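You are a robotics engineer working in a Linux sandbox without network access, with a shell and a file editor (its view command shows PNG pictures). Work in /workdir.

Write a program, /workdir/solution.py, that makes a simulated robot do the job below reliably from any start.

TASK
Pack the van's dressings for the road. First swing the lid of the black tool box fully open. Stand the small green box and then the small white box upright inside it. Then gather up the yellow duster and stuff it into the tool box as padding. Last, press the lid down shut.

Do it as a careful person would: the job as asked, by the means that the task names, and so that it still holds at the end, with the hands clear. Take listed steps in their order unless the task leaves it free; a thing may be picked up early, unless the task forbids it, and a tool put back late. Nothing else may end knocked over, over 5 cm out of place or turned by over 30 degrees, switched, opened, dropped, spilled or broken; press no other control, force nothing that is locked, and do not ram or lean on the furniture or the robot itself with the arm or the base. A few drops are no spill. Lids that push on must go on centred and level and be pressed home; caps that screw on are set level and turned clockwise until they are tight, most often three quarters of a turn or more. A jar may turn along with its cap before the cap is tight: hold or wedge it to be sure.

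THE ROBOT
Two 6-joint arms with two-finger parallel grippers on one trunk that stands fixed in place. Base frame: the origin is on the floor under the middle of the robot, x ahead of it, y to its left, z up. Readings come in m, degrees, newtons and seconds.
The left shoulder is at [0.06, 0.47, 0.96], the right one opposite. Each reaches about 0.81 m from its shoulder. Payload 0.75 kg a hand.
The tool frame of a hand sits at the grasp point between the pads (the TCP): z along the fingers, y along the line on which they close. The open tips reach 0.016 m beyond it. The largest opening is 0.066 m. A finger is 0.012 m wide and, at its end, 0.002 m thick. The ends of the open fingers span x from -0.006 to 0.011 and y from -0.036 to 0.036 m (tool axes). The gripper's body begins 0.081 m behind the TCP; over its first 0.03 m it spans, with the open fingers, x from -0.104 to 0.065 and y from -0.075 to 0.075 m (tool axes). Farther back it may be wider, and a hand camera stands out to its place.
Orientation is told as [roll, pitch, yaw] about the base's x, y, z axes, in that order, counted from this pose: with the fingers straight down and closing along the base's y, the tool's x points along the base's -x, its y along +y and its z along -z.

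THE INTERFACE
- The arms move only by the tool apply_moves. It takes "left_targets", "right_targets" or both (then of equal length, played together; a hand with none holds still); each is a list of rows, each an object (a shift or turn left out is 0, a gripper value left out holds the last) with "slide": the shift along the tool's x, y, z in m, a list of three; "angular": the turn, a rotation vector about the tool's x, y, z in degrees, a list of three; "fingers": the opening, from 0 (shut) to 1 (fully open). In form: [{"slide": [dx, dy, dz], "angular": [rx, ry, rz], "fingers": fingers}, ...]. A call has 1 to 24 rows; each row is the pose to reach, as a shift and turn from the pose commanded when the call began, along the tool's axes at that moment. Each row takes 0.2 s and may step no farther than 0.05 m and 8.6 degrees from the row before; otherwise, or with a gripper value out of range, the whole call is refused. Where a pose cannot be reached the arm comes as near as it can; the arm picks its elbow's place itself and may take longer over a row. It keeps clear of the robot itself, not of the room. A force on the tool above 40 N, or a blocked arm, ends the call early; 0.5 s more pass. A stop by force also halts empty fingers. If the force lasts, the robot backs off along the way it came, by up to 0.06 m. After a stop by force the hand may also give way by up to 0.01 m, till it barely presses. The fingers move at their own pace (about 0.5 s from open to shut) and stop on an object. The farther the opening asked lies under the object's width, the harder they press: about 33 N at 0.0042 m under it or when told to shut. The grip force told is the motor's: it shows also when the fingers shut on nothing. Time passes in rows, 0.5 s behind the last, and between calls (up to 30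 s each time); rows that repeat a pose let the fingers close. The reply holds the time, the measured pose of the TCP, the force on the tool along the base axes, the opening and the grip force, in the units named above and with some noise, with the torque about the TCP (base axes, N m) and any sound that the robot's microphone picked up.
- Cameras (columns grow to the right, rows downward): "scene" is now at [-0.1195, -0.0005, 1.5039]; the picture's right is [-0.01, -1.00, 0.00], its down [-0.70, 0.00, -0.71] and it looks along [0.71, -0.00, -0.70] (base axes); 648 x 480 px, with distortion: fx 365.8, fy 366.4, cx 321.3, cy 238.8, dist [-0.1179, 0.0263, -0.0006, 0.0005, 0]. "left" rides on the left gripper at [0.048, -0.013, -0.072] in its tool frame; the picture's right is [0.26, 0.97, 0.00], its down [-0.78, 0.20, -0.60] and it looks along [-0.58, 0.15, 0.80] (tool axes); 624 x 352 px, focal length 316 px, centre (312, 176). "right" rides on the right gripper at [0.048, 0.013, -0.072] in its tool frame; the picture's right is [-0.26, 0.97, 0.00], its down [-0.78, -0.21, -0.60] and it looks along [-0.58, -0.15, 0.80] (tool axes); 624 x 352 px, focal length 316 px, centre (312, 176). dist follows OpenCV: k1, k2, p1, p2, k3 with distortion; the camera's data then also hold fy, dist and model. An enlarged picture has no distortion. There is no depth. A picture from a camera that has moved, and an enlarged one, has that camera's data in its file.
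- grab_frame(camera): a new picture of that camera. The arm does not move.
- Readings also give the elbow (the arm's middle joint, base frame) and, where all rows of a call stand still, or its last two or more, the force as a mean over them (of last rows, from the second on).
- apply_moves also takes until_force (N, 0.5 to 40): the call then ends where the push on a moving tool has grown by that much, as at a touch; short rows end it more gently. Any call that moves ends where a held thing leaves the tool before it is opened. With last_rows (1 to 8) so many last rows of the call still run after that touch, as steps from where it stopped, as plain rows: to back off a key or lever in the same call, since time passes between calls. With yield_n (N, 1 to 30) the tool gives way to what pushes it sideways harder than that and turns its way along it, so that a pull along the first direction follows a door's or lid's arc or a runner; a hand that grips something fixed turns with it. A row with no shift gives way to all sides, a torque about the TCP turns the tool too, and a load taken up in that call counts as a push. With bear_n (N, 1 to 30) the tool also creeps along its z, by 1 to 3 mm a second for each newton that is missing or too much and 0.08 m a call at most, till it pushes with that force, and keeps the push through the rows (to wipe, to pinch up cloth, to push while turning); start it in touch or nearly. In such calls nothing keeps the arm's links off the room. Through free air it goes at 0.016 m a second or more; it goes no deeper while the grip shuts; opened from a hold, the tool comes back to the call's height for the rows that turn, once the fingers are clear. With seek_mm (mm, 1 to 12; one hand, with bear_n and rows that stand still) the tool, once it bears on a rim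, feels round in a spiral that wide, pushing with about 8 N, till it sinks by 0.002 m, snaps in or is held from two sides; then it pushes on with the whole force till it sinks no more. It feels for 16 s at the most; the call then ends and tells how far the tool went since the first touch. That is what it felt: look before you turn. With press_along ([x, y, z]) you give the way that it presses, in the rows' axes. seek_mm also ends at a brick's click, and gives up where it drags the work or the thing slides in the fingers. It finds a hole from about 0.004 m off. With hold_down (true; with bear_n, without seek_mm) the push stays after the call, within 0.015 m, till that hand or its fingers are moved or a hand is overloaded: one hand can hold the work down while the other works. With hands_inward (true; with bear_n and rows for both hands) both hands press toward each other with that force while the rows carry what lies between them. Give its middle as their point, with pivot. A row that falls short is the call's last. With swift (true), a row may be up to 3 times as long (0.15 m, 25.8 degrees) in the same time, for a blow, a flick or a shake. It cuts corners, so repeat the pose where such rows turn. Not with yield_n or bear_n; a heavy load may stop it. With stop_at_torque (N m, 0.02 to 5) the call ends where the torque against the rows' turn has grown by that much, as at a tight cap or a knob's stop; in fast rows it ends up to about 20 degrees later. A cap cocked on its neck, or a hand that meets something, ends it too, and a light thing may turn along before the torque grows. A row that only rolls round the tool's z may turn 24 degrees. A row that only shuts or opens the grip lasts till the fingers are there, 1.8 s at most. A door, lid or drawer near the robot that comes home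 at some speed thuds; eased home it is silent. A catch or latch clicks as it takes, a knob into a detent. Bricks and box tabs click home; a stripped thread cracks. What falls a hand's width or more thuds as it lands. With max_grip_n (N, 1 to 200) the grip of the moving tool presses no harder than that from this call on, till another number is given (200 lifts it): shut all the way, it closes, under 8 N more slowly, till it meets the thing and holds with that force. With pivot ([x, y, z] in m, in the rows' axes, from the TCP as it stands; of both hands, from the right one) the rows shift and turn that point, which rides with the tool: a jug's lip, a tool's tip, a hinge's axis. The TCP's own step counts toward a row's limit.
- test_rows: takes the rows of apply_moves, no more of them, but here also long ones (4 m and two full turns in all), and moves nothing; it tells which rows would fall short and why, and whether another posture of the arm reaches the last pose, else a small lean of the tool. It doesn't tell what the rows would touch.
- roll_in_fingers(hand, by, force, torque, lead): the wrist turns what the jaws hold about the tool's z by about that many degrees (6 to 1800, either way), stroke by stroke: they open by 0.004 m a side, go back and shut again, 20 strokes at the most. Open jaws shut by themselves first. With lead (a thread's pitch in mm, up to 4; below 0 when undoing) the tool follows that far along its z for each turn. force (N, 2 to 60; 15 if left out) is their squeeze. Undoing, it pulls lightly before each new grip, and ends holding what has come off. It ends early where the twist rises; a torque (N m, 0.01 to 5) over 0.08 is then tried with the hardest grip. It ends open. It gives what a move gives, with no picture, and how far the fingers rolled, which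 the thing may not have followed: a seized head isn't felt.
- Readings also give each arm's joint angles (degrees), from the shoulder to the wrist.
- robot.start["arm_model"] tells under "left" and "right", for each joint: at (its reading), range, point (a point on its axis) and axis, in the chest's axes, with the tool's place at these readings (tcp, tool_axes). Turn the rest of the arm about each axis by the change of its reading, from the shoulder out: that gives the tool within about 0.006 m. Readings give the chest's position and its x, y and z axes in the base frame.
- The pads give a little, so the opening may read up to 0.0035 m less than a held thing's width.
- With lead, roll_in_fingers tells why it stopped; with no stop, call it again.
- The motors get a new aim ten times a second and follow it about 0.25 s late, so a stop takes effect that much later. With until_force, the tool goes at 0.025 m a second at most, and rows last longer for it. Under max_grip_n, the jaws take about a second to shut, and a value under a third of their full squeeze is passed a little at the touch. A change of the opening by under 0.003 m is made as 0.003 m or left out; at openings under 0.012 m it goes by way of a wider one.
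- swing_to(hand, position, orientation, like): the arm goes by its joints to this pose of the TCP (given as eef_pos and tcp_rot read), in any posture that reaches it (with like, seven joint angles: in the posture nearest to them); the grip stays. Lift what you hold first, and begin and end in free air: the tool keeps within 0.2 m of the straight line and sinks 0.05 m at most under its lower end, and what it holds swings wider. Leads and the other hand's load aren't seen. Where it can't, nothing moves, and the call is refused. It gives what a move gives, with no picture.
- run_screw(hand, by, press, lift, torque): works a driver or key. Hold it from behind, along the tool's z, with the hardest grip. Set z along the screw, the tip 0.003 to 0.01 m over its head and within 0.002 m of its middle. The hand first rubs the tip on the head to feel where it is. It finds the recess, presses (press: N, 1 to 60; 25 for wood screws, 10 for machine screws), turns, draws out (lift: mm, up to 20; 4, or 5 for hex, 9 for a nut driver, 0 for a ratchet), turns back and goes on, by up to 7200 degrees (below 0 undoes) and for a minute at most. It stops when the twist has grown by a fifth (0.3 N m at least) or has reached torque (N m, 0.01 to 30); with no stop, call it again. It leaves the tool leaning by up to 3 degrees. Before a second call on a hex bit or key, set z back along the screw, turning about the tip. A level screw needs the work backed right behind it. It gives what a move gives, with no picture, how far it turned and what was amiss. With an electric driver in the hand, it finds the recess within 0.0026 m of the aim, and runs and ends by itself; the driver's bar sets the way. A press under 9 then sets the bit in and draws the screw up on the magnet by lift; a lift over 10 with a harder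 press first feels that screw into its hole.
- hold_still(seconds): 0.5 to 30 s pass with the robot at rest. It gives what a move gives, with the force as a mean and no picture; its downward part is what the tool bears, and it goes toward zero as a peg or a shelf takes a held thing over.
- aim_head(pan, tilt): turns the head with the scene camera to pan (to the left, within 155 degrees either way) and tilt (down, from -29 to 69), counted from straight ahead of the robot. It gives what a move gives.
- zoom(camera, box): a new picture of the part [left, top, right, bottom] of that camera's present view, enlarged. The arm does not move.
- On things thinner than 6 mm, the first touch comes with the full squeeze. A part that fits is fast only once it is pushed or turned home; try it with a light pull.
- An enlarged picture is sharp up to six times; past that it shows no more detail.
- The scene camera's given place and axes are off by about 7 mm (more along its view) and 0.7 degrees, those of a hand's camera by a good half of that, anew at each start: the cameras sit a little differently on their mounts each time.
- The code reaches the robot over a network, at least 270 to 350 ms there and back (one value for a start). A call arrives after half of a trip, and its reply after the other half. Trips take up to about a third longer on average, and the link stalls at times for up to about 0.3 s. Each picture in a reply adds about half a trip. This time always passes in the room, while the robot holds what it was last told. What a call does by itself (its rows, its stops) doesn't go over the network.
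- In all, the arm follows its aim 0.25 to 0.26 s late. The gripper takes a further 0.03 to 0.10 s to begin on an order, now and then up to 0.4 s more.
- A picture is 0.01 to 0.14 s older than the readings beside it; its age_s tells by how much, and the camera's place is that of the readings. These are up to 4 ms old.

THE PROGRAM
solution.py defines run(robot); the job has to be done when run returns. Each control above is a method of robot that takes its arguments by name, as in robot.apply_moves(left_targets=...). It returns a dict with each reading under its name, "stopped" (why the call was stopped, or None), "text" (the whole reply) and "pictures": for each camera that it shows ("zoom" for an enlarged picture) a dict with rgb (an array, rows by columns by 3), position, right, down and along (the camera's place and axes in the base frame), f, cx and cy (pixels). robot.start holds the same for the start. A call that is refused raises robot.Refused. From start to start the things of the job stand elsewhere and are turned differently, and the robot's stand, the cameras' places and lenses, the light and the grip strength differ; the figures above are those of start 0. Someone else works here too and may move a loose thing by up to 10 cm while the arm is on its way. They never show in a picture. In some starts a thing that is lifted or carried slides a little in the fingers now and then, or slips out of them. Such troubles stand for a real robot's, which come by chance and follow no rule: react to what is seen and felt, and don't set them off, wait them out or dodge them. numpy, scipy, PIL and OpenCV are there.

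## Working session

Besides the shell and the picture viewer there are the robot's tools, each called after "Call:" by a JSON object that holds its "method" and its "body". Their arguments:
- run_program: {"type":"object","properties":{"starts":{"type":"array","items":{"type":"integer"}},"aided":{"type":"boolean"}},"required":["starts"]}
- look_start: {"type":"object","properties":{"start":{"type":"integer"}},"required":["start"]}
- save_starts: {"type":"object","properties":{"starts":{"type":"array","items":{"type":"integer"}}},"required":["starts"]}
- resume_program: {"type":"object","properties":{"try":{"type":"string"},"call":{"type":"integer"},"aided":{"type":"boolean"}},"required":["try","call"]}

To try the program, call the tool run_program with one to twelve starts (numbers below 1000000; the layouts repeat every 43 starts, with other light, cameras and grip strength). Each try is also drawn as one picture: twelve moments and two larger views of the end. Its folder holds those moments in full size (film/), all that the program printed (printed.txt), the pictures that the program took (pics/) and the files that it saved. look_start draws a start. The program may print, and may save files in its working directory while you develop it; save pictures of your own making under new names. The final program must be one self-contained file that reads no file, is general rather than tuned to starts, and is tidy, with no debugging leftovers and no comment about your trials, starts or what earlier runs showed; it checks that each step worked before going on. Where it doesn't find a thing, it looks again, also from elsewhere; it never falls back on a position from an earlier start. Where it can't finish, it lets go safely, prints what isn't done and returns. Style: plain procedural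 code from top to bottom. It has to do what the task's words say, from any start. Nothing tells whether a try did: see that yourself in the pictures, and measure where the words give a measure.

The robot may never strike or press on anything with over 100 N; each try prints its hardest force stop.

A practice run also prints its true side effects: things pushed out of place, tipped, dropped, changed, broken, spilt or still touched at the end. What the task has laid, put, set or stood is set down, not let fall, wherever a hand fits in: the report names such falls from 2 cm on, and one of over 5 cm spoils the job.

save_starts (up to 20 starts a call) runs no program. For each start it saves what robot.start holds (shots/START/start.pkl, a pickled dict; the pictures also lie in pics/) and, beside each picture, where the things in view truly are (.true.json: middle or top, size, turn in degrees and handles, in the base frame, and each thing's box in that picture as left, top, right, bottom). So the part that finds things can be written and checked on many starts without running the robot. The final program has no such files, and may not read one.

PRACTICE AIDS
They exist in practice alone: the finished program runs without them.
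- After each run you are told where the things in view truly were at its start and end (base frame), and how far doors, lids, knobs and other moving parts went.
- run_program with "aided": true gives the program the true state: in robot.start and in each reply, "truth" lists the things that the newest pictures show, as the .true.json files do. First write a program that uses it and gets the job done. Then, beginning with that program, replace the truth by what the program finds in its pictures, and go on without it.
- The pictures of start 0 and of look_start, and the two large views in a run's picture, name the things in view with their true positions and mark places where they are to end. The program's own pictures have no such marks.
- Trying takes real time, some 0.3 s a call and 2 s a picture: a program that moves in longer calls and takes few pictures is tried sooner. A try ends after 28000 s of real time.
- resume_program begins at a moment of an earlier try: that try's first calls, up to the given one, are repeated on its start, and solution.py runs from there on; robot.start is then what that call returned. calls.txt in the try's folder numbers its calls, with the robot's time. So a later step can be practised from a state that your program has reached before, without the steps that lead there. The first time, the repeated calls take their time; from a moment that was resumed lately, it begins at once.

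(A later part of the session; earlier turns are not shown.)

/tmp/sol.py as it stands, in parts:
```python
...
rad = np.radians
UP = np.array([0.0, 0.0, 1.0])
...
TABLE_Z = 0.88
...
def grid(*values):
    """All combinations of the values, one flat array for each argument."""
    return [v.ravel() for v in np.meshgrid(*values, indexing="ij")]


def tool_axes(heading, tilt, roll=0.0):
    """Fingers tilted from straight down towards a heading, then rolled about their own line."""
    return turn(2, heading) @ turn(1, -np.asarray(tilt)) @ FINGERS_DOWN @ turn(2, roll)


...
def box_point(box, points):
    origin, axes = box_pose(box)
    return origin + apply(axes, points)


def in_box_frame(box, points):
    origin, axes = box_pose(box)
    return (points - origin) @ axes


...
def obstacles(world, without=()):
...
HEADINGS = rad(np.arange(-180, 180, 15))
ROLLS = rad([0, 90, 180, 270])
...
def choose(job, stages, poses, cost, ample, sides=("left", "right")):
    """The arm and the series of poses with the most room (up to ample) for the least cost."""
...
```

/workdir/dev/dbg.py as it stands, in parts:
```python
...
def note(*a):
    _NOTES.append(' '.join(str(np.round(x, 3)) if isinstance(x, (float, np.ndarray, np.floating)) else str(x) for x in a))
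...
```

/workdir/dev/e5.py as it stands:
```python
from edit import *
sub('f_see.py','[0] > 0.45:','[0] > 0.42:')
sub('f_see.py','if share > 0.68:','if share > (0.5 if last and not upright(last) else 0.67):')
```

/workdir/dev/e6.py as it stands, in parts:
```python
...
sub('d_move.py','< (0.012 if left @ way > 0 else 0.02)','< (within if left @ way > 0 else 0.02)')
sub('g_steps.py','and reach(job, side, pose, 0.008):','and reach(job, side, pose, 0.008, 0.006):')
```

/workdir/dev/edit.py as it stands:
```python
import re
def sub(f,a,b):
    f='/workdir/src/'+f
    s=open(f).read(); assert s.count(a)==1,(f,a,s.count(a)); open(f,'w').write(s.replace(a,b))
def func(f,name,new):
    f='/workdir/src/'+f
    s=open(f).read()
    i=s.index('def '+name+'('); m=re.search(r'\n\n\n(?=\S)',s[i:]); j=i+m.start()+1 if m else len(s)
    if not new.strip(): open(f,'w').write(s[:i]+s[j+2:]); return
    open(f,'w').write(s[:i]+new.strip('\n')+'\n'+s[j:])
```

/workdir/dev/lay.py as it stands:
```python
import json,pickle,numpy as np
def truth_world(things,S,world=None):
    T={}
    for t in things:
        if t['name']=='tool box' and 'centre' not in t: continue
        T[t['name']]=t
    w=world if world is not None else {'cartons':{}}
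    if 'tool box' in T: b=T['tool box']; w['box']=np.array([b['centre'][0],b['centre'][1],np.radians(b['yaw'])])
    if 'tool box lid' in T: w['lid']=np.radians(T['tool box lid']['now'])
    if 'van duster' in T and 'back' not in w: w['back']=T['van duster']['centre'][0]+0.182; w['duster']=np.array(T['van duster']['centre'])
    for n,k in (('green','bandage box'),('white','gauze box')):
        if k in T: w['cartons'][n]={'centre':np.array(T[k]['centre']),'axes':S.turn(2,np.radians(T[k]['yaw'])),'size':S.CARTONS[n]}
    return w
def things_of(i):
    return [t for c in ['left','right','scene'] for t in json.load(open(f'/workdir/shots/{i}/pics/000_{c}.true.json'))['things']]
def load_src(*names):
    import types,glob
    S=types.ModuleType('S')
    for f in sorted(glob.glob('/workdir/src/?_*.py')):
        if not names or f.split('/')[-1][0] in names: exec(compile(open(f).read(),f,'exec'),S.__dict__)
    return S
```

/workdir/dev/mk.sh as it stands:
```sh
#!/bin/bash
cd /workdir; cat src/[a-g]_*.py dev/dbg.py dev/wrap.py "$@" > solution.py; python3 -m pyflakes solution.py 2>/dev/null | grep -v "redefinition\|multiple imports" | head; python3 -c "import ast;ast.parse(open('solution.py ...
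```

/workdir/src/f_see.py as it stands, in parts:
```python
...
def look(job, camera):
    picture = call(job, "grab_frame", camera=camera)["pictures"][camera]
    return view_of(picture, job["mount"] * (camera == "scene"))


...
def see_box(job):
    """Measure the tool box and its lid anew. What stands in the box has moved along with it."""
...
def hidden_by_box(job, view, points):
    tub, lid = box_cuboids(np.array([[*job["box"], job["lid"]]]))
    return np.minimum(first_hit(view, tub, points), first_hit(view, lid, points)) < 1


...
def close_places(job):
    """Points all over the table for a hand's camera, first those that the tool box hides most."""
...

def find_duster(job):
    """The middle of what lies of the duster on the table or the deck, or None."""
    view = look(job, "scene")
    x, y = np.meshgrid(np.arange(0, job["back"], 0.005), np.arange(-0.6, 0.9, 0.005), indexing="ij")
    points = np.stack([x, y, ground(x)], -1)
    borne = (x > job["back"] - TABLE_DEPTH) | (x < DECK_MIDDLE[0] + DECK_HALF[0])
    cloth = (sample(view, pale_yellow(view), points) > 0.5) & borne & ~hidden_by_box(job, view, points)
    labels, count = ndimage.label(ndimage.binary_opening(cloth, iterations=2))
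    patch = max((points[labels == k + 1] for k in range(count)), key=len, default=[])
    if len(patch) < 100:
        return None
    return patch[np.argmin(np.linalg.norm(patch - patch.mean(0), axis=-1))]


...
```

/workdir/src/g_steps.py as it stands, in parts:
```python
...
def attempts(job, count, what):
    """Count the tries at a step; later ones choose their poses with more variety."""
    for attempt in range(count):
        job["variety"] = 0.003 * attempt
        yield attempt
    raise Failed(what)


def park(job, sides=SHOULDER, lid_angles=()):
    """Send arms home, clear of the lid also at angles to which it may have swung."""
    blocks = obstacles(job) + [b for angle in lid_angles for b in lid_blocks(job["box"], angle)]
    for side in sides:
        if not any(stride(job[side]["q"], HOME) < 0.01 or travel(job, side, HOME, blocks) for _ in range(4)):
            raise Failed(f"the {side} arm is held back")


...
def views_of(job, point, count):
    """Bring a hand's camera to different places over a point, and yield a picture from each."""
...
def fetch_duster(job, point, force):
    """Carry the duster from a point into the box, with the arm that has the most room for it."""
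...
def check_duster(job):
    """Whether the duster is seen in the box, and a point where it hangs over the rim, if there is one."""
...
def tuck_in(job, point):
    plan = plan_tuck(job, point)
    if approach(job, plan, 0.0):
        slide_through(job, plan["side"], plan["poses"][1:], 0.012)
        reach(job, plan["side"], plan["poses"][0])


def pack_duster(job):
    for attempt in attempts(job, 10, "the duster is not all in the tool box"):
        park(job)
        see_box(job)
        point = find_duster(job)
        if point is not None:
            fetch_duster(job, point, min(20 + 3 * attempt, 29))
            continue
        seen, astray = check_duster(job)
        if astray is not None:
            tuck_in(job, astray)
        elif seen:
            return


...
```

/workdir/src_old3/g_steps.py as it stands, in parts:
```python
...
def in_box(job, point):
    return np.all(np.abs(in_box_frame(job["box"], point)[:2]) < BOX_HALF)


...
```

Call:
{"method": "run_program", "body": {"starts": [170,171,119,131,135,137], "aided": true}}

```text
start 170: the program ran to its end; ended at 420 s after 157 calls; force stops 0; side effects: none; picture: runs/028_start170/film.png
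truly, at the start (base frame, m): tool box lid middle [0.46, -0.088, 1.12], turned to 68.0 degrees (shut 0.0, open 105.0); bandage box middle [0.424, -0.259, 0.912], turned 84.0 degrees; tool box top [0.458, 0.017, 0.884], turned -179.0 degrees; gauze box middle [0.384, -0.364, 0.92], turned 0.0 degrees; van duster middle [0.473, 0.4, 0.881], its own corners [[0.284, 0.496, 0.882], [0.296, 0.294, 0.881], [0.654, 0.31, 0.881], [0.643, 0.512, 0.881]], 100% lying open; tool box middle [0.458, 0.017, 0.941], turned -179.0 degrees; torch middle [0.42, 0.6, 0.902], turned -70.0 degrees; loading list board middle [0.641, 0.45, 1.242], turned -90.0 degrees; gate key middle [0.641, -0.355, 1.25], turned -90.0 degrees; daily check board middle [0.641, 0.65, 1.242], turned -90.0 degrees; kiosk key middle [0.641, -0.28, 1.25], turned -90.0 degrees; cleaning list board middle [0.641, 0.25, 1.242], turned -90.0 degrees; ramp key middle [0.641, -0.205, 1.25], turned -90.0 degrees
truly, at the end (base frame, m): tool box lid middle [0.458, 0.018, 1.047], turned to -0.0 degrees (shut 0.0, open 105.0); bandage box middle [0.351, 0.006, 0.916], turned -104.0 degrees; tool box top [0.458, 0.017, 0.884], turned -179.0 degrees; gauze box middle [0.433, 0.001, 0.924], turned -29.0 degrees; van duster middle [0.534, 0.06, 0.896], its own corners [[0.646, 0.104, 0.885], [0.554, 0.062, 0.906], [0.442, 0.084, 0.885], [0.582, 0.073, 0.887]], 25% lying open; tool box middle [0.458, 0.017, 0.941], turned -179.0 degrees; torch middle [0.42, 0.6, 0.902], turned -70.0 degrees; loading list board middle [0.641, 0.45, 1.242], turned -90.0 degrees; gate key middle [0.641, -0.355, 1.25], turned -90.0 degrees; daily check board middle [0.641, 0.65, 1.242], turned -90.0 degrees; kiosk key middle [0.641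, -0.28, 1.25], turned -90.0 degrees; cleaning list board middle [0.641, 0.25, 1.242], turned -90.0 degrees; ramp key middle [0.641, -0.205, 1.25], turned -90.0 degrees
truly, parts that move: tool box lid turns from 0 (shut) to 105 (open) degrees: 68 at the start, -0 to 105 on the way, -0 at the end

start 171: the program ran to its end; ended at 465 s after 176 calls; force stops 0; side effects: none; picture: runs/028_start171/film.png
truly, at the start (base frame, m): tool box lid middle [0.514, 0.07, 1.12], turned to 68.0 degrees (shut 0.0, open 105.0); bandage box middle [0.283, -0.256, 0.912], turned -102.0 degrees; gauze box middle [0.387, -0.307, 0.92], turned -63.0 degrees; van duster middle [0.423, 0.45, 0.881], its own corners [[0.234, 0.546, 0.882], [0.246, 0.344, 0.881], [0.604, 0.36, 0.881], [0.593, 0.562, 0.881]], 100% lying open; tool box middle [0.409, 0.07, 0.941], turned -90.0 degrees; loading list board middle [0.591, 0.5, 1.242], turned -90.0 degrees; torch middle [0.37, 0.65, 0.902], turned -70.0 degrees; gate key middle [0.591, -0.305, 1.25], turned -90.0 degrees; cleaning list board middle [0.591, 0.3, 1.242], turned -90.0 degrees; daily check board middle [0.591, 0.7, 1.242], turned -90.0 degrees; kiosk key middle [0.591, -0.23, 1.25], turned -90.0 degrees; ramp key middle [0.591, -0.155, 1.25], turned -90.0 degrees
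truly, at the end (base frame, m): tool box lid middle [0.405, 0.069, 1.047], turned to -0.0 degrees (shut 0.0, open 105.0); bandage box middle [0.388, 0.192, 0.916], turned 121.0 degrees; tool box top [0.406, 0.069, 0.884], turned -92.0 degrees; gauze box middle [0.422, 0.084, 0.924], turned 163.0 degrees; van duster middle [0.379, -0.014, 0.897], its own corners [[0.311, 0.002, 0.885], [0.311, 0.006, 0.889], [0.409, -0.009, 0.885], [0.346, -0.083, 0.885]], 24% lying open; tool box middle [0.406, 0.069, 0.941], turned -92.0 degrees; loading list board middle [0.591, 0.5, 1.242], turned -90.0 degrees; torch middle [0.37, 0.65, 0.902], turned -70.0 degrees; gate key middle [0.591, -0.305, 1.25], turned -90.0 degrees; cleaning list board middle [0.614, 0.3, 1.242], turned -90.0 degrees; daily check board middle [0.591, 0.7, 1.242], turned -90.0 degrees; kiosk key middle [0.591, -0.23, 1.25], turned -90.0 degrees; ramp key middle [0.591, -0.155, 1.25], turned -90.0 degrees
truly, parts that move: tool box lid turns from 0 (shut) to 105 (open) degrees: 68 at the start, -0 to 103.8 on the way, -0 at the end

start 119: the program ran to its end; ended at 604 s after 225 calls; force stops 0; side effects: none; picture: runs/028_start119/film.png
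truly, at the start (base frame, m): tool box lid middle [0.513, 0.181, 1.12], turned to 68.0 degrees (shut 0.0, open 105.0); bandage box middle [0.5, -0.172, 0.912], turned 11.0 degrees; tool box top [0.496, 0.077, 0.884], turned -9.0 degrees; gauze box middle [0.422, -0.256, 0.92], turned -46.0 degrees; van duster middle [0.523, 0.45, 0.881], its own corners [[0.334, 0.546, 0.882], [0.346, 0.344, 0.881], [0.704, 0.36, 0.881], [0.693, 0.562, 0.881]], 100% lying open; tool box middle [0.496, 0.077, 0.941], turned -9.0 degrees; torch middle [0.47, 0.65, 0.902], turned -70.0 degrees; loading list board middle [0.691, 0.5, 1.242], turned -90.0 degrees; gate key middle [0.691, -0.305, 1.25], turned -90.0 degrees; cleaning list board middle [0.691, 0.3, 1.242], turned -90.0 degrees
truly, at the end (base frame, m): tool box lid middle [0.495, 0.078, 1.051], turned to 2.4 degrees (shut 0.0, open 105.0); bandage box middle [0.418, 0.114, 0.916], turned -142.0 degrees; van duster middle [0.651, 0.206, 0.894], its own corners [[0.594, 0.192, 0.881], [0.639, 0.157, 0.892], [0.688, 0.176, 0.881], [0.596, 0.169, 0.898]], 26% lying open; tool box middle [0.495, 0.077, 0.941], turned -9.0 degrees; ramp key middle [0.691, -0.155, 1.25], turned -90.0 degrees; kiosk key middle [0.691, -0.23, 1.25], turned -90.0 degrees; gate key middle [0.691, -0.305, 1.25], turned -90.0 degrees; torch middle [0.47, 0.65, 0.902], turned -70.0 degrees; cleaning list board middle [0.692, 0.3, 1.242], turned -74.0 degrees; loading list board middle [0.691, 0.5, 1.242], turned -90.0 degrees
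truly, parts that move: tool box lid turns from 0 (shut) to 105 (open) degrees: 68 at the start, 2.4 to 105 on the way, 2.4 at the end
Not done: the duster is not all in the tool box
cloth_at_box 0 0

start 131: the program ran to its end; ended at 463 s after 155 calls; force stops 0; side effects: none; picture: runs/028_start131/film.png
truly, at the start (base frame, m): tool box lid middle [0.36, 0.029, 1.12], turned to 68.0 degrees (shut 0.0, open 105.0); bandage box middle [0.345, -0.209, 0.912], turned -14.0 degrees; gauze box middle [0.435, -0.362, 0.92], turned -110.0 degrees; van duster middle [0.473, 0.4, 0.881], its own corners [[0.284, 0.496, 0.882], [0.296, 0.294, 0.881], [0.654, 0.31, 0.881], [0.643, 0.512, 0.881]], 100% lying open; tool box middle [0.465, 0.041, 0.941], turned 96.0 degrees; torch middle [0.42, 0.6, 0.902], turned -70.0 degrees; loading list board middle [0.641, 0.45, 1.242], turned -90.0 degrees; gate key middle [0.641, -0.355, 1.25], turned -90.0 degrees; daily check board middle [0.641, 0.65, 1.242], turned -90.0 degrees; kiosk key middle [0.641, -0.28, 1.25], turned -90.0 degrees; cleaning list board middle [0.641, 0.25, 1.242], turned -90.0 degrees; ramp key middle [0.641, -0.205, 1.25], turned -90.0 degrees
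truly, at the end (base frame, m): tool box lid middle [0.466, 0.041, 1.047], turned to -0.0 degrees (shut 0.0, open 105.0); gauze box middle [0.459, 0.065, 0.924], turned 96.0 degrees; van duster middle [0.454, -0.066, 0.899], its own corners [[0.438, -0.005, 0.887], [0.394, -0.074, 0.887], [0.452, -0.067, 0.885], [0.512, -0.047, 0.885]], 26% lying open; tool box middle [0.465, 0.041, 0.941], turned 96.0 degrees; torch middle [0.42, 0.6, 0.902], turned -70.0 degrees; loading list board middle [0.641, 0.45, 1.242], turned -90.0 degrees; gate key middle [0.641, -0.355, 1.25], turned -90.0 degrees; daily check board middle [0.641, 0.65, 1.242], turned -90.0 degrees; kiosk key middle [0.641, -0.28, 1.25], turned -90.0 degrees; cleaning list board middle [0.641, 0.25, 1.242], turned -90.0 degrees; ramp key middle [0.641, -0.205, 1.25], turned -90.0 degrees
truly, parts that move: tool box lid turns from 0 (shut) to 105 (open) degrees: 68 at the start, -0 to 105 on the way, -0 at the end

start 135: the program ran to its end; ended at 467 s after 174 calls; force stops 0; side effects: none; picture: runs/028_start135/film.png
truly, at the start (base frame, m): tool box lid middle [0.397, -0.065, 1.12], turned to 68.0 degrees (shut 0.0, open 105.0); bandage box middle [0.348, -0.142, 0.912], turned 53.0 degrees; tool box top [0.391, 0.04, 0.884], turned -177.0 degrees; gauze box middle [0.405, -0.308, 0.92], turned 141.0 degrees; van duster middle [0.423, 0.45, 0.881], its own corners [[0.234, 0.546, 0.882], [0.246, 0.344, 0.881], [0.604, 0.36, 0.881], [0.593, 0.562, 0.881]], 100% lying open; tool box middle [0.391, 0.04, 0.941], turned -177.0 degrees; loading list board middle [0.591, 0.5, 1.242], turned -90.0 degrees; torch middle [0.37, 0.65, 0.902], turned -70.0 degrees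; gate key middle [0.591, -0.305, 1.25], turned -90.0 degrees; cleaning list board middle [0.591, 0.3, 1.242], turned -90.0 degrees; daily check board middle [0.591, 0.7, 1.242], turned -90.0 degrees; kiosk key middle [0.591, -0.23, 1.25], turned -90.0 degrees; ramp key middle [0.591, -0.155, 1.25], turned -90.0 degrees
truly, at the end (base frame, m): tool box lid middle [0.391, 0.041, 1.047], turned to -0.0 degrees (shut 0.0, open 105.0); bandage box middle [0.283, 0.026, 0.916], turned 34.0 degrees; tool box top [0.391, 0.04, 0.884], turned -177.0 degrees; gauze box middle [0.387, 0.042, 0.924], turned -27.0 degrees; van duster middle [0.488, 0.072, 0.897], its own corners [[0.396, 0.135, 0.913], [0.362, 0.118, 0.885], [0.475, 0.138, 0.885], [0.561, 0.122, 0.885]], 29% lying open; tool box middle [0.391, 0.04, 0.941], turned -177.0 degrees; loading list board middle [0.591, 0.5, 1.242], turned -90.0 degrees; torch middle [0.37, 0.65, 0.902], turned -70.0 degrees; gate key middle [0.591, -0.305, 1.25], turned -90.0 degrees; cleaning list board middle [0.591, 0.3, 1.242], turned -90.0 degrees; daily check board middle [0.591, 0.7, 1.242], turned -90.0 degrees; kiosk key middle [0.591, -0.23, 1.25], turned -90.0 degrees; ramp key middle [0.591, -0.155, 1.25], turned -91.0 degrees
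truly, parts that move: tool box lid turns from 0 (shut) to 105 (open) degrees: 68 at the start, -0 to 105 on the way, -0 at the end

start 137: the program ran to its end; ended at 480 s after 165 calls; force stops 0; side effects: none; picture: runs/028_start137/film.png
truly, at the start (base frame, m): tool box lid middle [0.418, 0.092, 1.12], turned to 68.0 degrees (shut 0.0, open 105.0); bandage box middle [0.494, -0.302, 0.912], turned 175.0 degrees; gauze box middle [0.402, -0.267, 0.92], turned -50.0 degrees; van duster middle [0.523, 0.4, 0.881], its own corners [[0.334, 0.496, 0.882], [0.346, 0.294, 0.881], [0.704, 0.31, 0.881], [0.693, 0.512, 0.881]], 100% lying open; tool box middle [0.521, 0.071, 0.941], turned 78.0 degrees; torch middle [0.47, 0.6, 0.902], turned -70.0 degrees; loading list board middle [0.691, 0.45, 1.242], turned -90.0 degrees; gate key middle [0.691, -0.355, 1.25], turned -90.0 degrees; kiosk key middle [0.691, -0.28, 1.25], turned -90.0 degrees; daily check board middle [0.691, 0.65, 1.242], turned -90.0 degrees
truly, at the end (base frame, m): tool box lid middle [0.522, 0.071, 1.047], turned to -0.0 degrees (shut 0.0, open 105.0); bandage box middle [0.517, 0.025, 0.916], turned 61.0 degrees; tool box top [0.521, 0.071, 0.884], turned 78.0 degrees; gauze box middle [0.52, 0.2, 0.924], turned 77.0 degrees; van duster middle [0.585, 0.203, 0.911], its own corners [[0.529, 0.264, 0.909], [0.51, 0.264, 0.886], [0.538, 0.183, 0.907], [0.556, 0.258, 0.886]], 17% lying open; tool box middle [0.521, 0.071, 0.941], turned 78.0 degrees; torch middle [0.47, 0.6, 0.902], turned -70.0 degrees; loading list board middle [0.691, 0.45, 1.242], turned -90.0 degrees; gate key middle [0.691, -0.355, 1.25], turned -90.0 degrees; kiosk key middle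 [0.691, -0.28, 1.25], turned -90.0 degrees; daily check board middle [0.691, 0.65, 1.242], turned -90.0 degrees
truly, parts that move: tool box lid turns from 0 (shut) to 105 (open) degrees: 68 at the start, -0 to 105 on the way, -0 at the end
```

```bash
cd /workdir/dev && python3 rep.py ../runs/028_* | sed 's/ !measure_carton//g'; for r in ../runs/028_*; do python3 showlog.py $r 2>/dev/null| grep SPOIL; done
```

```text
028_start119 L33 b[-82  24  36] t0 g[  7 -11  44] t0 cloth max[235 219  11] box moved 1/1 F34 cpu100
     o o Tg33 Sg23 Tg23 Sg27 Tw48 Sw23 Tw27 Sw20 !travel c0/0 c0/86 TUCK-11 c0/0 c0/88 TUCK-11 c0/0 c0/87 TUCK-12 c0/0 c0/0 c0/0 c0/0 c0/0 c0/0 c0/0 c0/81 TUCK-11 c0/0 c0/0 c0/84 TUCK-10 c0/0 c0/91 TUCK-11 c0/0 c0/0 Not done: the duster is not all in the tool box
cloth_at_box 0 0
028_start131 L2 b[132   3  36] t0 g[24  3 44] t0 cloth max[160  93  25] box moved 0/0 F38 cpu96 152:click
     o o Tg14 Sg26 Tg26 Sg20 Tw48 Sw23 Tw22 Sw21 !travel c0/0 c451/0 c466/0 press 
028_start135 L6 b[109   8  36] t0 g[ 4 -2 44] t0 cloth max[190  79  31] box moved 0/0 F32 cpu97 171:click
     o o Tg13 Sg20 Tg26 Sg22 Tw48 Sw23 Tw23 Sw24 c795/0 c472/0 c515/0 press 
028_start137 L8 b[-46  -6  36] t0 g[126  28  44] t0 cloth max[189  95  49] box moved 0/0 F34 cpu103 161:click
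     o o Tg33 !line_up !take_carton Tg20 Sg34 Tg25 Sg15 Tw48 Sw23 Tw21 Sw12 c0/0 c145/0 c343/0 press 
028_start170 L41 b[107   9  36] t0 g[25 16 44] t0 cloth max[187  88  12] box moved 0/0 F33 cpu76 154:click
     o o Tg29 Sg29 Tg21 Sg21 Tw48 Sw23 Tw30 Sw20 c684/0 c413/0 c333/0 press 
028_start171 L42 b[-122  -22   36] t0 g[-16  15  44] t0 cloth max[148  66  18] box moved 3/3 F33 cpu81 74:stopped in row 5 (right hand): the held  173:click
     o o Tg21 Sg23 Tg20 Sg21 Tw48 Sw20 !travel Tw48 Sw23 Tw27 Sw22 c220/0 c362/0 c462/0 draw press 
   # SPOIL 0.185 0.0 -1.0
   # SPOIL -0.185 0.0 -1.0
   # SPOIL -0.1 -0.085 0.06
   # SPOIL 0.185 0.0 0.043
   # SPOIL -0.075 -0.07 0.085
   # SPOIL 0.075 -0.07 0.077
```

View /tmp/s.jpg

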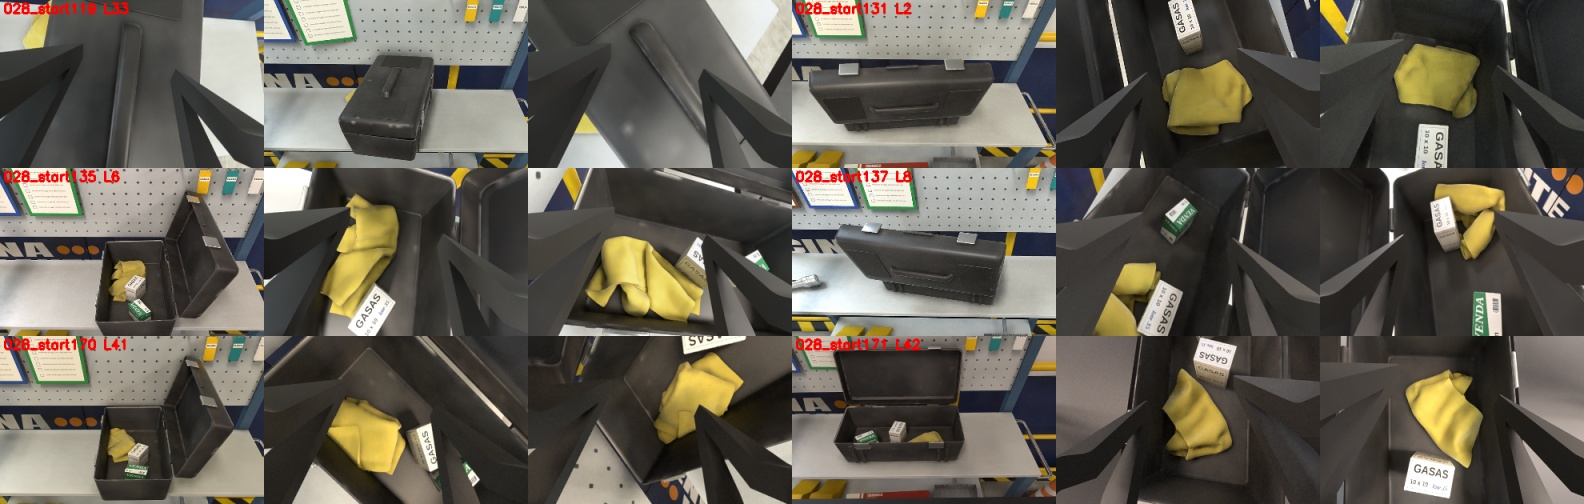

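```bash
cd /workdir/dev && cat > e7.py <<'E'
from edit import *
sub('f_see.py','''def find_duster(job):
    """The middle of what lies of the duster on the table or the deck, or None."""
    view = look(job, "scene")
''','''def spot_duster(job, view):
    """The middle of what a picture shows of the duster on the table or the deck, or None."""
''')
func('g_steps.py','pack_duster','''
def search_duster(job):
    """Look from close by at the table, also where the tool box hides it from the head."""
    points = (spot_duster(job, view) for place in close_places(job) for view in views_of(job, place, 1))
    return next((point for point in points if point is not None), None)


def pack_duster(job):
    for attempt in attempts(job, 10, "the duster is not all in the tool box"):
        park(job)
        see_box(job)
        point = spot_duster(job, look(job, "scene"))
        if point is None:
            seen, astray = check_duster(job)
            if seen and astray is None:
                return
            point = None if seen else search_duster(job)
            if point is None and astray is not None:
                tuck_in(job, astray)
        if point is not None:
            fetch_duster(job, point, min(20 + 3 * attempt, 29))
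''')
E
python3 e7.py; sed -i 's/find_duster/spot_duster/' wrap.py; cat > exp6.py <<'E'


_lower2 = lower_duster
def lower_duster(job, plan):
    if job.get('spoiled'): return _lower2(job, plan)
    job['spoiled'] = True; side = plan['side']; rng = np.random.default_rng(int(job['box'][0] * 1e6))
    if MODE == 'rim':
        x, y = grid(np.linspace(-0.15, 0.15, 7), [-0.097]); x = np.r_[x, -0.193, 0.193]; y = np.r_[y, 0, 0]; low = 0.16
        feet = box_point(job['box'], np.stack([x, y, 0 * x], -1))
    else:
        x, y = grid(job['back'] - np.arange(0.05, 0.2, 0.03), np.arange(-0.1, 0.5, 0.04)); low = 0.08
        feet = np.stack([x, y, 0 * x + TABLE_Z], -1)
        feet = feet[hidden_by_box(job, job['view'], feet[None])[0] & ~in_box(job['box'], feet, 0.06)]
    k, heading, more, last, roll = grid(np.arange(len(feet)), HEADINGS, rad([0, 20, 40]), rad(np.arange(0, 61, 15)), ROLLS)
    poses = [(feet[k] + (low + t * (0.35 - low)) * UP, tool_axes(heading, last + t * t * more, roll)) for t in (1, 0.75, 0.5, 0.25, 0)]
    p = choose(job, [(q, obstacles(job), 0.03) for q in poses], poses, 0.005 * rng.random(len(k)), 0.012, [side])
    note('SPOIL', p['room'], in_box_frame(job['box'], p['poses'][-1][0]) if 'poses' in p else '')
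    _lower2(job, p if p['room'] > 0.005 else plan)
def pack_carton(job, name): pass
def choose_end(job): job['cartons'] = {}; return 1
def shut_lid(job): pass
_sv = survey
def survey(job):
    global MODE
    _sv(job); MODE = 'rim' if abs(job['box'][2] % np.pi - np.pi / 2) > 0.15 else 'behind'
E
./mk.sh dev/exp6.py
```

```text
(no output)
```

Call:
{"method": "run_program", "body": {"starts": [170,119,137,166,131,152], "aided": true}}

```text
start 170: the program ran to its end; ended at 553 s after 211 calls; force stops 9, the hardest at 56 N; side effects: none; picture: runs/029_start170/film.png
truly, at the start (base frame, m): tool box lid middle [0.46, -0.088, 1.12], turned to 68.0 degrees (shut 0.0, open 105.0); bandage box middle [0.424, -0.259, 0.912], turned 84.0 degrees; tool box top [0.458, 0.017, 0.884], turned -179.0 degrees; gauze box middle [0.384, -0.364, 0.92], turned 0.0 degrees; van duster middle [0.473, 0.4, 0.881], its own corners [[0.284, 0.496, 0.882], [0.296, 0.294, 0.881], [0.654, 0.31, 0.881], [0.643, 0.512, 0.881]], 100% lying open; tool box middle [0.458, 0.017, 0.941], turned -179.0 degrees; torch middle [0.42, 0.6, 0.902], turned -70.0 degrees; loading list board middle [0.641, 0.45, 1.242], turned -90.0 degrees; gate key middle [0.641, -0.355, 1.25], turned -90.0 degrees; daily check board middle [0.641, 0.65, 1.242], turned -90.0 degrees; kiosk key middle [0.641, -0.28, 1.25], turned -90.0 degrees; cleaning list board middle [0.641, 0.25, 1.242], turned -90.0 degrees; ramp key middle [0.641, -0.205, 1.25], turned -90.0 degrees
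truly, at the end (base frame, m): tool box lid middle [0.461, -0.157, 1.097], turned to 105.0 degrees (shut 0.0, open 105.0); bandage box middle [0.424, -0.259, 0.912], turned 84.0 degrees; tool box top [0.458, 0.017, 0.884], turned -179.0 degrees; gauze box middle [0.384, -0.364, 0.92], turned 0.0 degrees; van duster middle [0.462, 0.116, 0.972], its own corners [[0.402, 0.115, 0.881], [0.379, 0.108, 0.956], [0.498, 0.072, 0.885], [0.514, 0.122, 0.965]], 18% lying open; tool box middle [0.458, 0.017, 0.942], turned -179.0 degrees; ramp key middle [0.641, -0.205, 1.25], turned -90.0 degrees; cleaning list board middle [0.641, 0.25, 1.242], turned -90.0 degrees; gate key middle [0.641, -0.355, 1.25], turned -90.0 degrees; kiosk key middle [0.641, -0.28, 1.25], turned -90.0 degrees
truly, parts that move: tool box lid turns from 0 (shut) to 105 (open) degrees: 68 at the start, 68 to 105 on the way, 105 at the end
Not done: the duster is not all in the tool box

start 119: the program ran to its end; ended at 299 s after 124 calls; force stops 0; side effects: none; picture: runs/029_start119/film.png
truly, at the start (base frame, m): tool box lid middle [0.513, 0.181, 1.12], turned to 68.0 degrees (shut 0.0, open 105.0); bandage box middle [0.5, -0.172, 0.912], turned 11.0 degrees; tool box top [0.496, 0.077, 0.884], turned -9.0 degrees; gauze box middle [0.422, -0.256, 0.92], turned -46.0 degrees; van duster middle [0.523, 0.45, 0.881], its own corners [[0.334, 0.546, 0.882], [0.346, 0.344, 0.881], [0.704, 0.36, 0.881], [0.693, 0.562, 0.881]], 100% lying open; tool box middle [0.496, 0.077, 0.941], turned -9.0 degrees; torch middle [0.47, 0.65, 0.902], turned -70.0 degrees; loading list board middle [0.691, 0.5, 1.242], turned -90.0 degrees; gate key middle [0.691, -0.305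, 1.25], turned -90.0 degrees; cleaning list board middle [0.691, 0.3, 1.242], turned -90.0 degrees
truly, at the end (base frame, m): tool box lid middle [0.523, 0.25, 1.097], turned to 105.0 degrees (shut 0.0, open 105.0); bandage box middle [0.5, -0.172, 0.912], turned 11.0 degrees; tool box top [0.495, 0.077, 0.884], turned -9.0 degrees; gauze box middle [0.422, -0.256, 0.92], turned -46.0 degrees; van duster middle [0.315, 0.104, 0.94], its own corners [[0.288, 0.103, 0.887], [0.282, 0.087, 0.884], [0.334, 0.091, 0.887], [0.403, 0.121, 0.885]], 18% lying open; tool box middle [0.495, 0.077, 0.942], turned -9.0 degrees; gate key middle [0.691, -0.305, 1.25], turned -90.0 degrees; cleaning list board middle [0.689, 0.325, 1.244], turned -72.0 degrees
truly, parts that move: tool box lid turns from 0 (shut) to 105 (open) degrees: 68 at the start, 68 to 105 on the way, 105 at the end
Not done: the duster is not all in the tool box

start 137: the program ran to its end; ended at 832 s after 337 calls; force stops 1, the hardest at 40 N; side effects: van duster is still touched; picture: runs/029_start137/film.png
truly, at the start (base frame, m): tool box lid middle [0.418, 0.092, 1.12], turned to 68.0 degrees (shut 0.0, open 105.0); bandage box middle [0.494, -0.302, 0.912], turned 175.0 degrees; gauze box middle [0.402, -0.267, 0.92], turned -50.0 degrees; van duster middle [0.523, 0.4, 0.881], its own corners [[0.334, 0.496, 0.882], [0.346, 0.294, 0.881], [0.704, 0.31, 0.881], [0.693, 0.512, 0.881]], 100% lying open; tool box middle [0.521, 0.071, 0.941], turned 78.0 degrees; torch middle [0.47, 0.6, 0.902], turned -70.0 degrees; loading list board middle [0.691, 0.45, 1.242], turned -90.0 degrees; gate key middle [0.691, -0.355, 1.25], turned -90.0 degrees; kiosk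 key middle [0.691, -0.28, 1.25], turned -90.0 degrees; daily check board middle [0.691, 0.65, 1.242], turned -90.0 degrees
truly, at the end (base frame, m): tool box lid middle [0.35, 0.106, 1.097], turned to 105.0 degrees (shut 0.0, open 105.0); bandage box middle [0.494, -0.302, 0.912], turned 175.0 degrees; tool box top [0.521, 0.071, 0.884], turned 78.0 degrees; gauze box middle [0.402, -0.267, 0.92], turned -50.0 degrees; van duster middle [0.571, 0.259, 0.981], its own corners [[0.481, 0.292, 0.921], [0.536, 0.263, 0.92], [0.646, 0.233, 0.885], [0.626, 0.262, 0.953]], 17% lying open; tool box middle [0.521, 0.071, 0.942], turned 78.0 degrees; torch middle [0.47, 0.6, 0.902], turned -70.0 degrees; loading list board middle [0.691, 0.45, 1.242], turned -90.0 degrees; cleaning list board middle [0.691, 0.25, 1.242], turned -90.0 degrees; gate key middle [0.691, -0.355, 1.25], turned -90.0 degrees; daily check board middle [0.691, 0.65, 1.242], turned -90.0 degrees; kiosk key middle [0.691, -0.28, 1.25], turned -90.0 degrees
truly, parts that move: tool box lid turns from 0 (shut) to 105 (open) degrees: 68 at the start, 68 to 105 on the way, 105 at the end
Not done: the duster is not all in the tool box
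take_duster -> False

start 166: the program ran to its end; ended at 155 s after 63 calls; force stops 0; side effects: none; picture: runs/029_start166/film.png
truly, at the start (base frame, m): tool box lid middle [0.514, 0.04, 1.12], turned to 68.0 degrees (shut 0.0, open 105.0); bandage box middle [0.374, -0.267, 0.912], turned -71.0 degrees; tool box top [0.411, 0.064, 0.884], turned -103.0 degrees; gauze box middle [0.359, -0.382, 0.92], turned -107.0 degrees; van duster middle [0.473, 0.4, 0.881], its own corners [[0.284, 0.496, 0.882], [0.296, 0.294, 0.881], [0.654, 0.31, 0.881], [0.643, 0.512, 0.881]], 100% lying open; tool box middle [0.411, 0.064, 0.941], turned -103.0 degrees; torch middle [0.42, 0.6, 0.902], turned -70.0 degrees; loading list board middle [0.641, 0.45, 1.242], turned -90.0 degrees; gate key middle [0.641, -0.355, 1.25], turned -90.0 degrees; kiosk key middle [0.641, -0.28, 1.25], turned -90.0 degrees; daily check board middle [0.641, 0.65, 1.242], turned -90.0 degrees; cleaning list board middle [0.641, 0.25, 1.242], turned -90.0 degrees; ramp key middle [0.641, -0.205, 1.25], turned -90.0 degrees
truly, at the end (base frame, m): tool box lid middle [0.583, 0.023, 1.097], turned to 105.0 degrees (shut 0.0, open 105.0); bandage box middle [0.374, -0.267, 0.912], turned -71.0 degrees; tool box top [0.413, 0.062, 0.884], turned -103.0 degrees; gauze box middle [0.359, -0.382, 0.92], turned -107.0 degrees; van duster middle [0.44, 0.163, 0.906], its own corners [[0.407, 0.15, 0.903], [0.398, 0.123, 0.889], [0.466, 0.177, 0.885], [0.441, 0.192, 0.885]], 15% lying open; tool box middle [0.413, 0.062, 0.942], turned -103.0 degrees; torch middle [0.42, 0.6, 0.902], turned -70.0 degrees; loading list board middle [0.641, 0.45, 1.242], turned -90.0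 degrees; gate key middle [0.641, -0.355, 1.25], turned -90.0 degrees; kiosk key middle [0.641, -0.28, 1.25], turned -90.0 degrees; daily check board middle [0.641, 0.65, 1.242], turned -90.0 degrees; cleaning list board middle [0.653, 0.25, 1.242], turned -82.0 degrees; ramp key middle [0.641, -0.205, 1.25], turned -90.0 degrees
truly, parts that move: tool box lid turns from 0 (shut) to 105 (open) degrees: 68 at the start, 68 to 105 on the way, 105 at the end

start 131: the program ran to its end; ended at 156 s after 65 calls; force stops 0; side effects: none; picture: runs/029_start131/film.png
truly, at the start (base frame, m): tool box lid middle [0.36, 0.029, 1.12], turned to 68.0 degrees (shut 0.0, open 105.0); bandage box middle [0.345, -0.209, 0.912], turned -14.0 degrees; gauze box middle [0.435, -0.362, 0.92], turned -110.0 degrees; van duster middle [0.473, 0.4, 0.881], its own corners [[0.284, 0.496, 0.882], [0.296, 0.294, 0.881], [0.654, 0.31, 0.881], [0.643, 0.512, 0.881]], 100% lying open; tool box middle [0.465, 0.041, 0.941], turned 96.0 degrees; torch middle [0.42, 0.6, 0.902], turned -70.0 degrees; loading list board middle [0.641, 0.45, 1.242], turned -90.0 degrees; gate key middle [0.641, -0.355, 1.25], turned -90.0 degrees; daily check board middle [0.641, 0.65, 1.242], turned -90.0 degrees; kiosk key middle [0.641, -0.28, 1.25], turned -90.0 degrees; cleaning list board middle [0.641, 0.25, 1.242], turned -90.0 degrees; ramp key middle [0.641, -0.205, 1.25], turned -90.0 degrees
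truly, at the end (base frame, m): tool box lid middle [0.292, 0.022, 1.097], turned to 105.0 degrees (shut 0.0, open 105.0); bandage box middle [0.345, -0.209, 0.912], turned -14.0 degrees; gauze box middle [0.435, -0.362, 0.92], turned -110.0 degrees; van duster middle [0.461, 0.104, 0.9], its own corners [[0.468, 0.142, 0.886], [0.479, 0.11, 0.893], [0.431, 0.096, 0.885], [0.53, 0.115, 0.885]], 22% lying open; tool box middle [0.466, 0.041, 0.942], turned 96.0 degrees; torch middle [0.42, 0.6, 0.902], turned -70.0 degrees; loading list board middle [0.641, 0.45, 1.242], turned -90.0 degrees; gate key middle [0.641, -0.355, 1.25], turned -90.0 degrees; kiosk key middle [0.641, -0.28, 1.25], turned -90.0 degrees; daily check board middle [0.641, 0.65, 1.242], turned -90.0 degrees; cleaning list board middle [0.641, 0.25, 1.242], turned -90.0 degrees; ramp key middle [0.641, -0.205, 1.25], turned -90.0 degrees
truly, parts that move: tool box lid turns from 0 (shut) to 105 (open) degrees: 68 at the start, 68 to 105 on the way, 105 at the end

start 152: the program ran to its end; ended at 139 s after 61 calls; force stops 0; side effects: none; picture: runs/029_start152/film.png
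truly, at the start (base frame, m): tool box lid middle [0.583, 0.121, 1.12], turned to 68.0 degrees (shut 0.0, open 105.0); bandage box middle [0.478, -0.139, 0.912], turned 14.0 degrees; tool box top [0.478, 0.12, 0.884], turned -90.0 degrees; gauze box middle [0.503, -0.294, 0.92], turned -45.0 degrees; van duster middle [0.523, 0.45, 0.881], its own corners [[0.334, 0.546, 0.882], [0.346, 0.344, 0.881], [0.704, 0.36, 0.881], [0.693, 0.562, 0.881]], 100% lying open; tool box middle [0.478, 0.12, 0.941], turned -90.0 degrees; torch middle [0.47, 0.65, 0.902], turned -70.0 degrees; loading list board middle [0.691, 0.5, 1.242], turned -90.0 degrees; gate key middle [0.691, -0.305, 1.25], turned -90.0 degrees; cleaning list board middle [0.691, 0.3, 1.242], turned -90.0 degrees
truly, at the end (base frame, m): tool box lid middle [0.652, 0.122, 1.097], turned to 105.0 degrees (shut 0.0, open 105.0); bandage box middle [0.478, -0.139, 0.912], turned 14.0 degrees; tool box top [0.478, 0.12, 0.884], turned -89.0 degrees; gauze box middle [0.503, -0.294, 0.92], turned -45.0 degrees; van duster middle [0.457, 0.214, 0.904], its own corners [[0.424, 0.238, 0.885], [0.424, 0.241, 0.889], [0.48, 0.246, 0.885], [0.515, 0.221, 0.885]], 19% lying open; tool box middle [0.478, 0.12, 0.942], turned -89.0 degrees; torch middle [0.47, 0.65, 0.902], turned -70.0 degrees; loading list board middle [0.691, 0.5, 1.242], turned -90.0 degrees; gate key middle [0.691, -0.305, 1.25], turned -90.0 degrees
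truly, parts that move: tool box lid turns from 0 (shut) to 105 (open) degrees: 68 at the start, 68 to 105 on the way, 105 at the end
```

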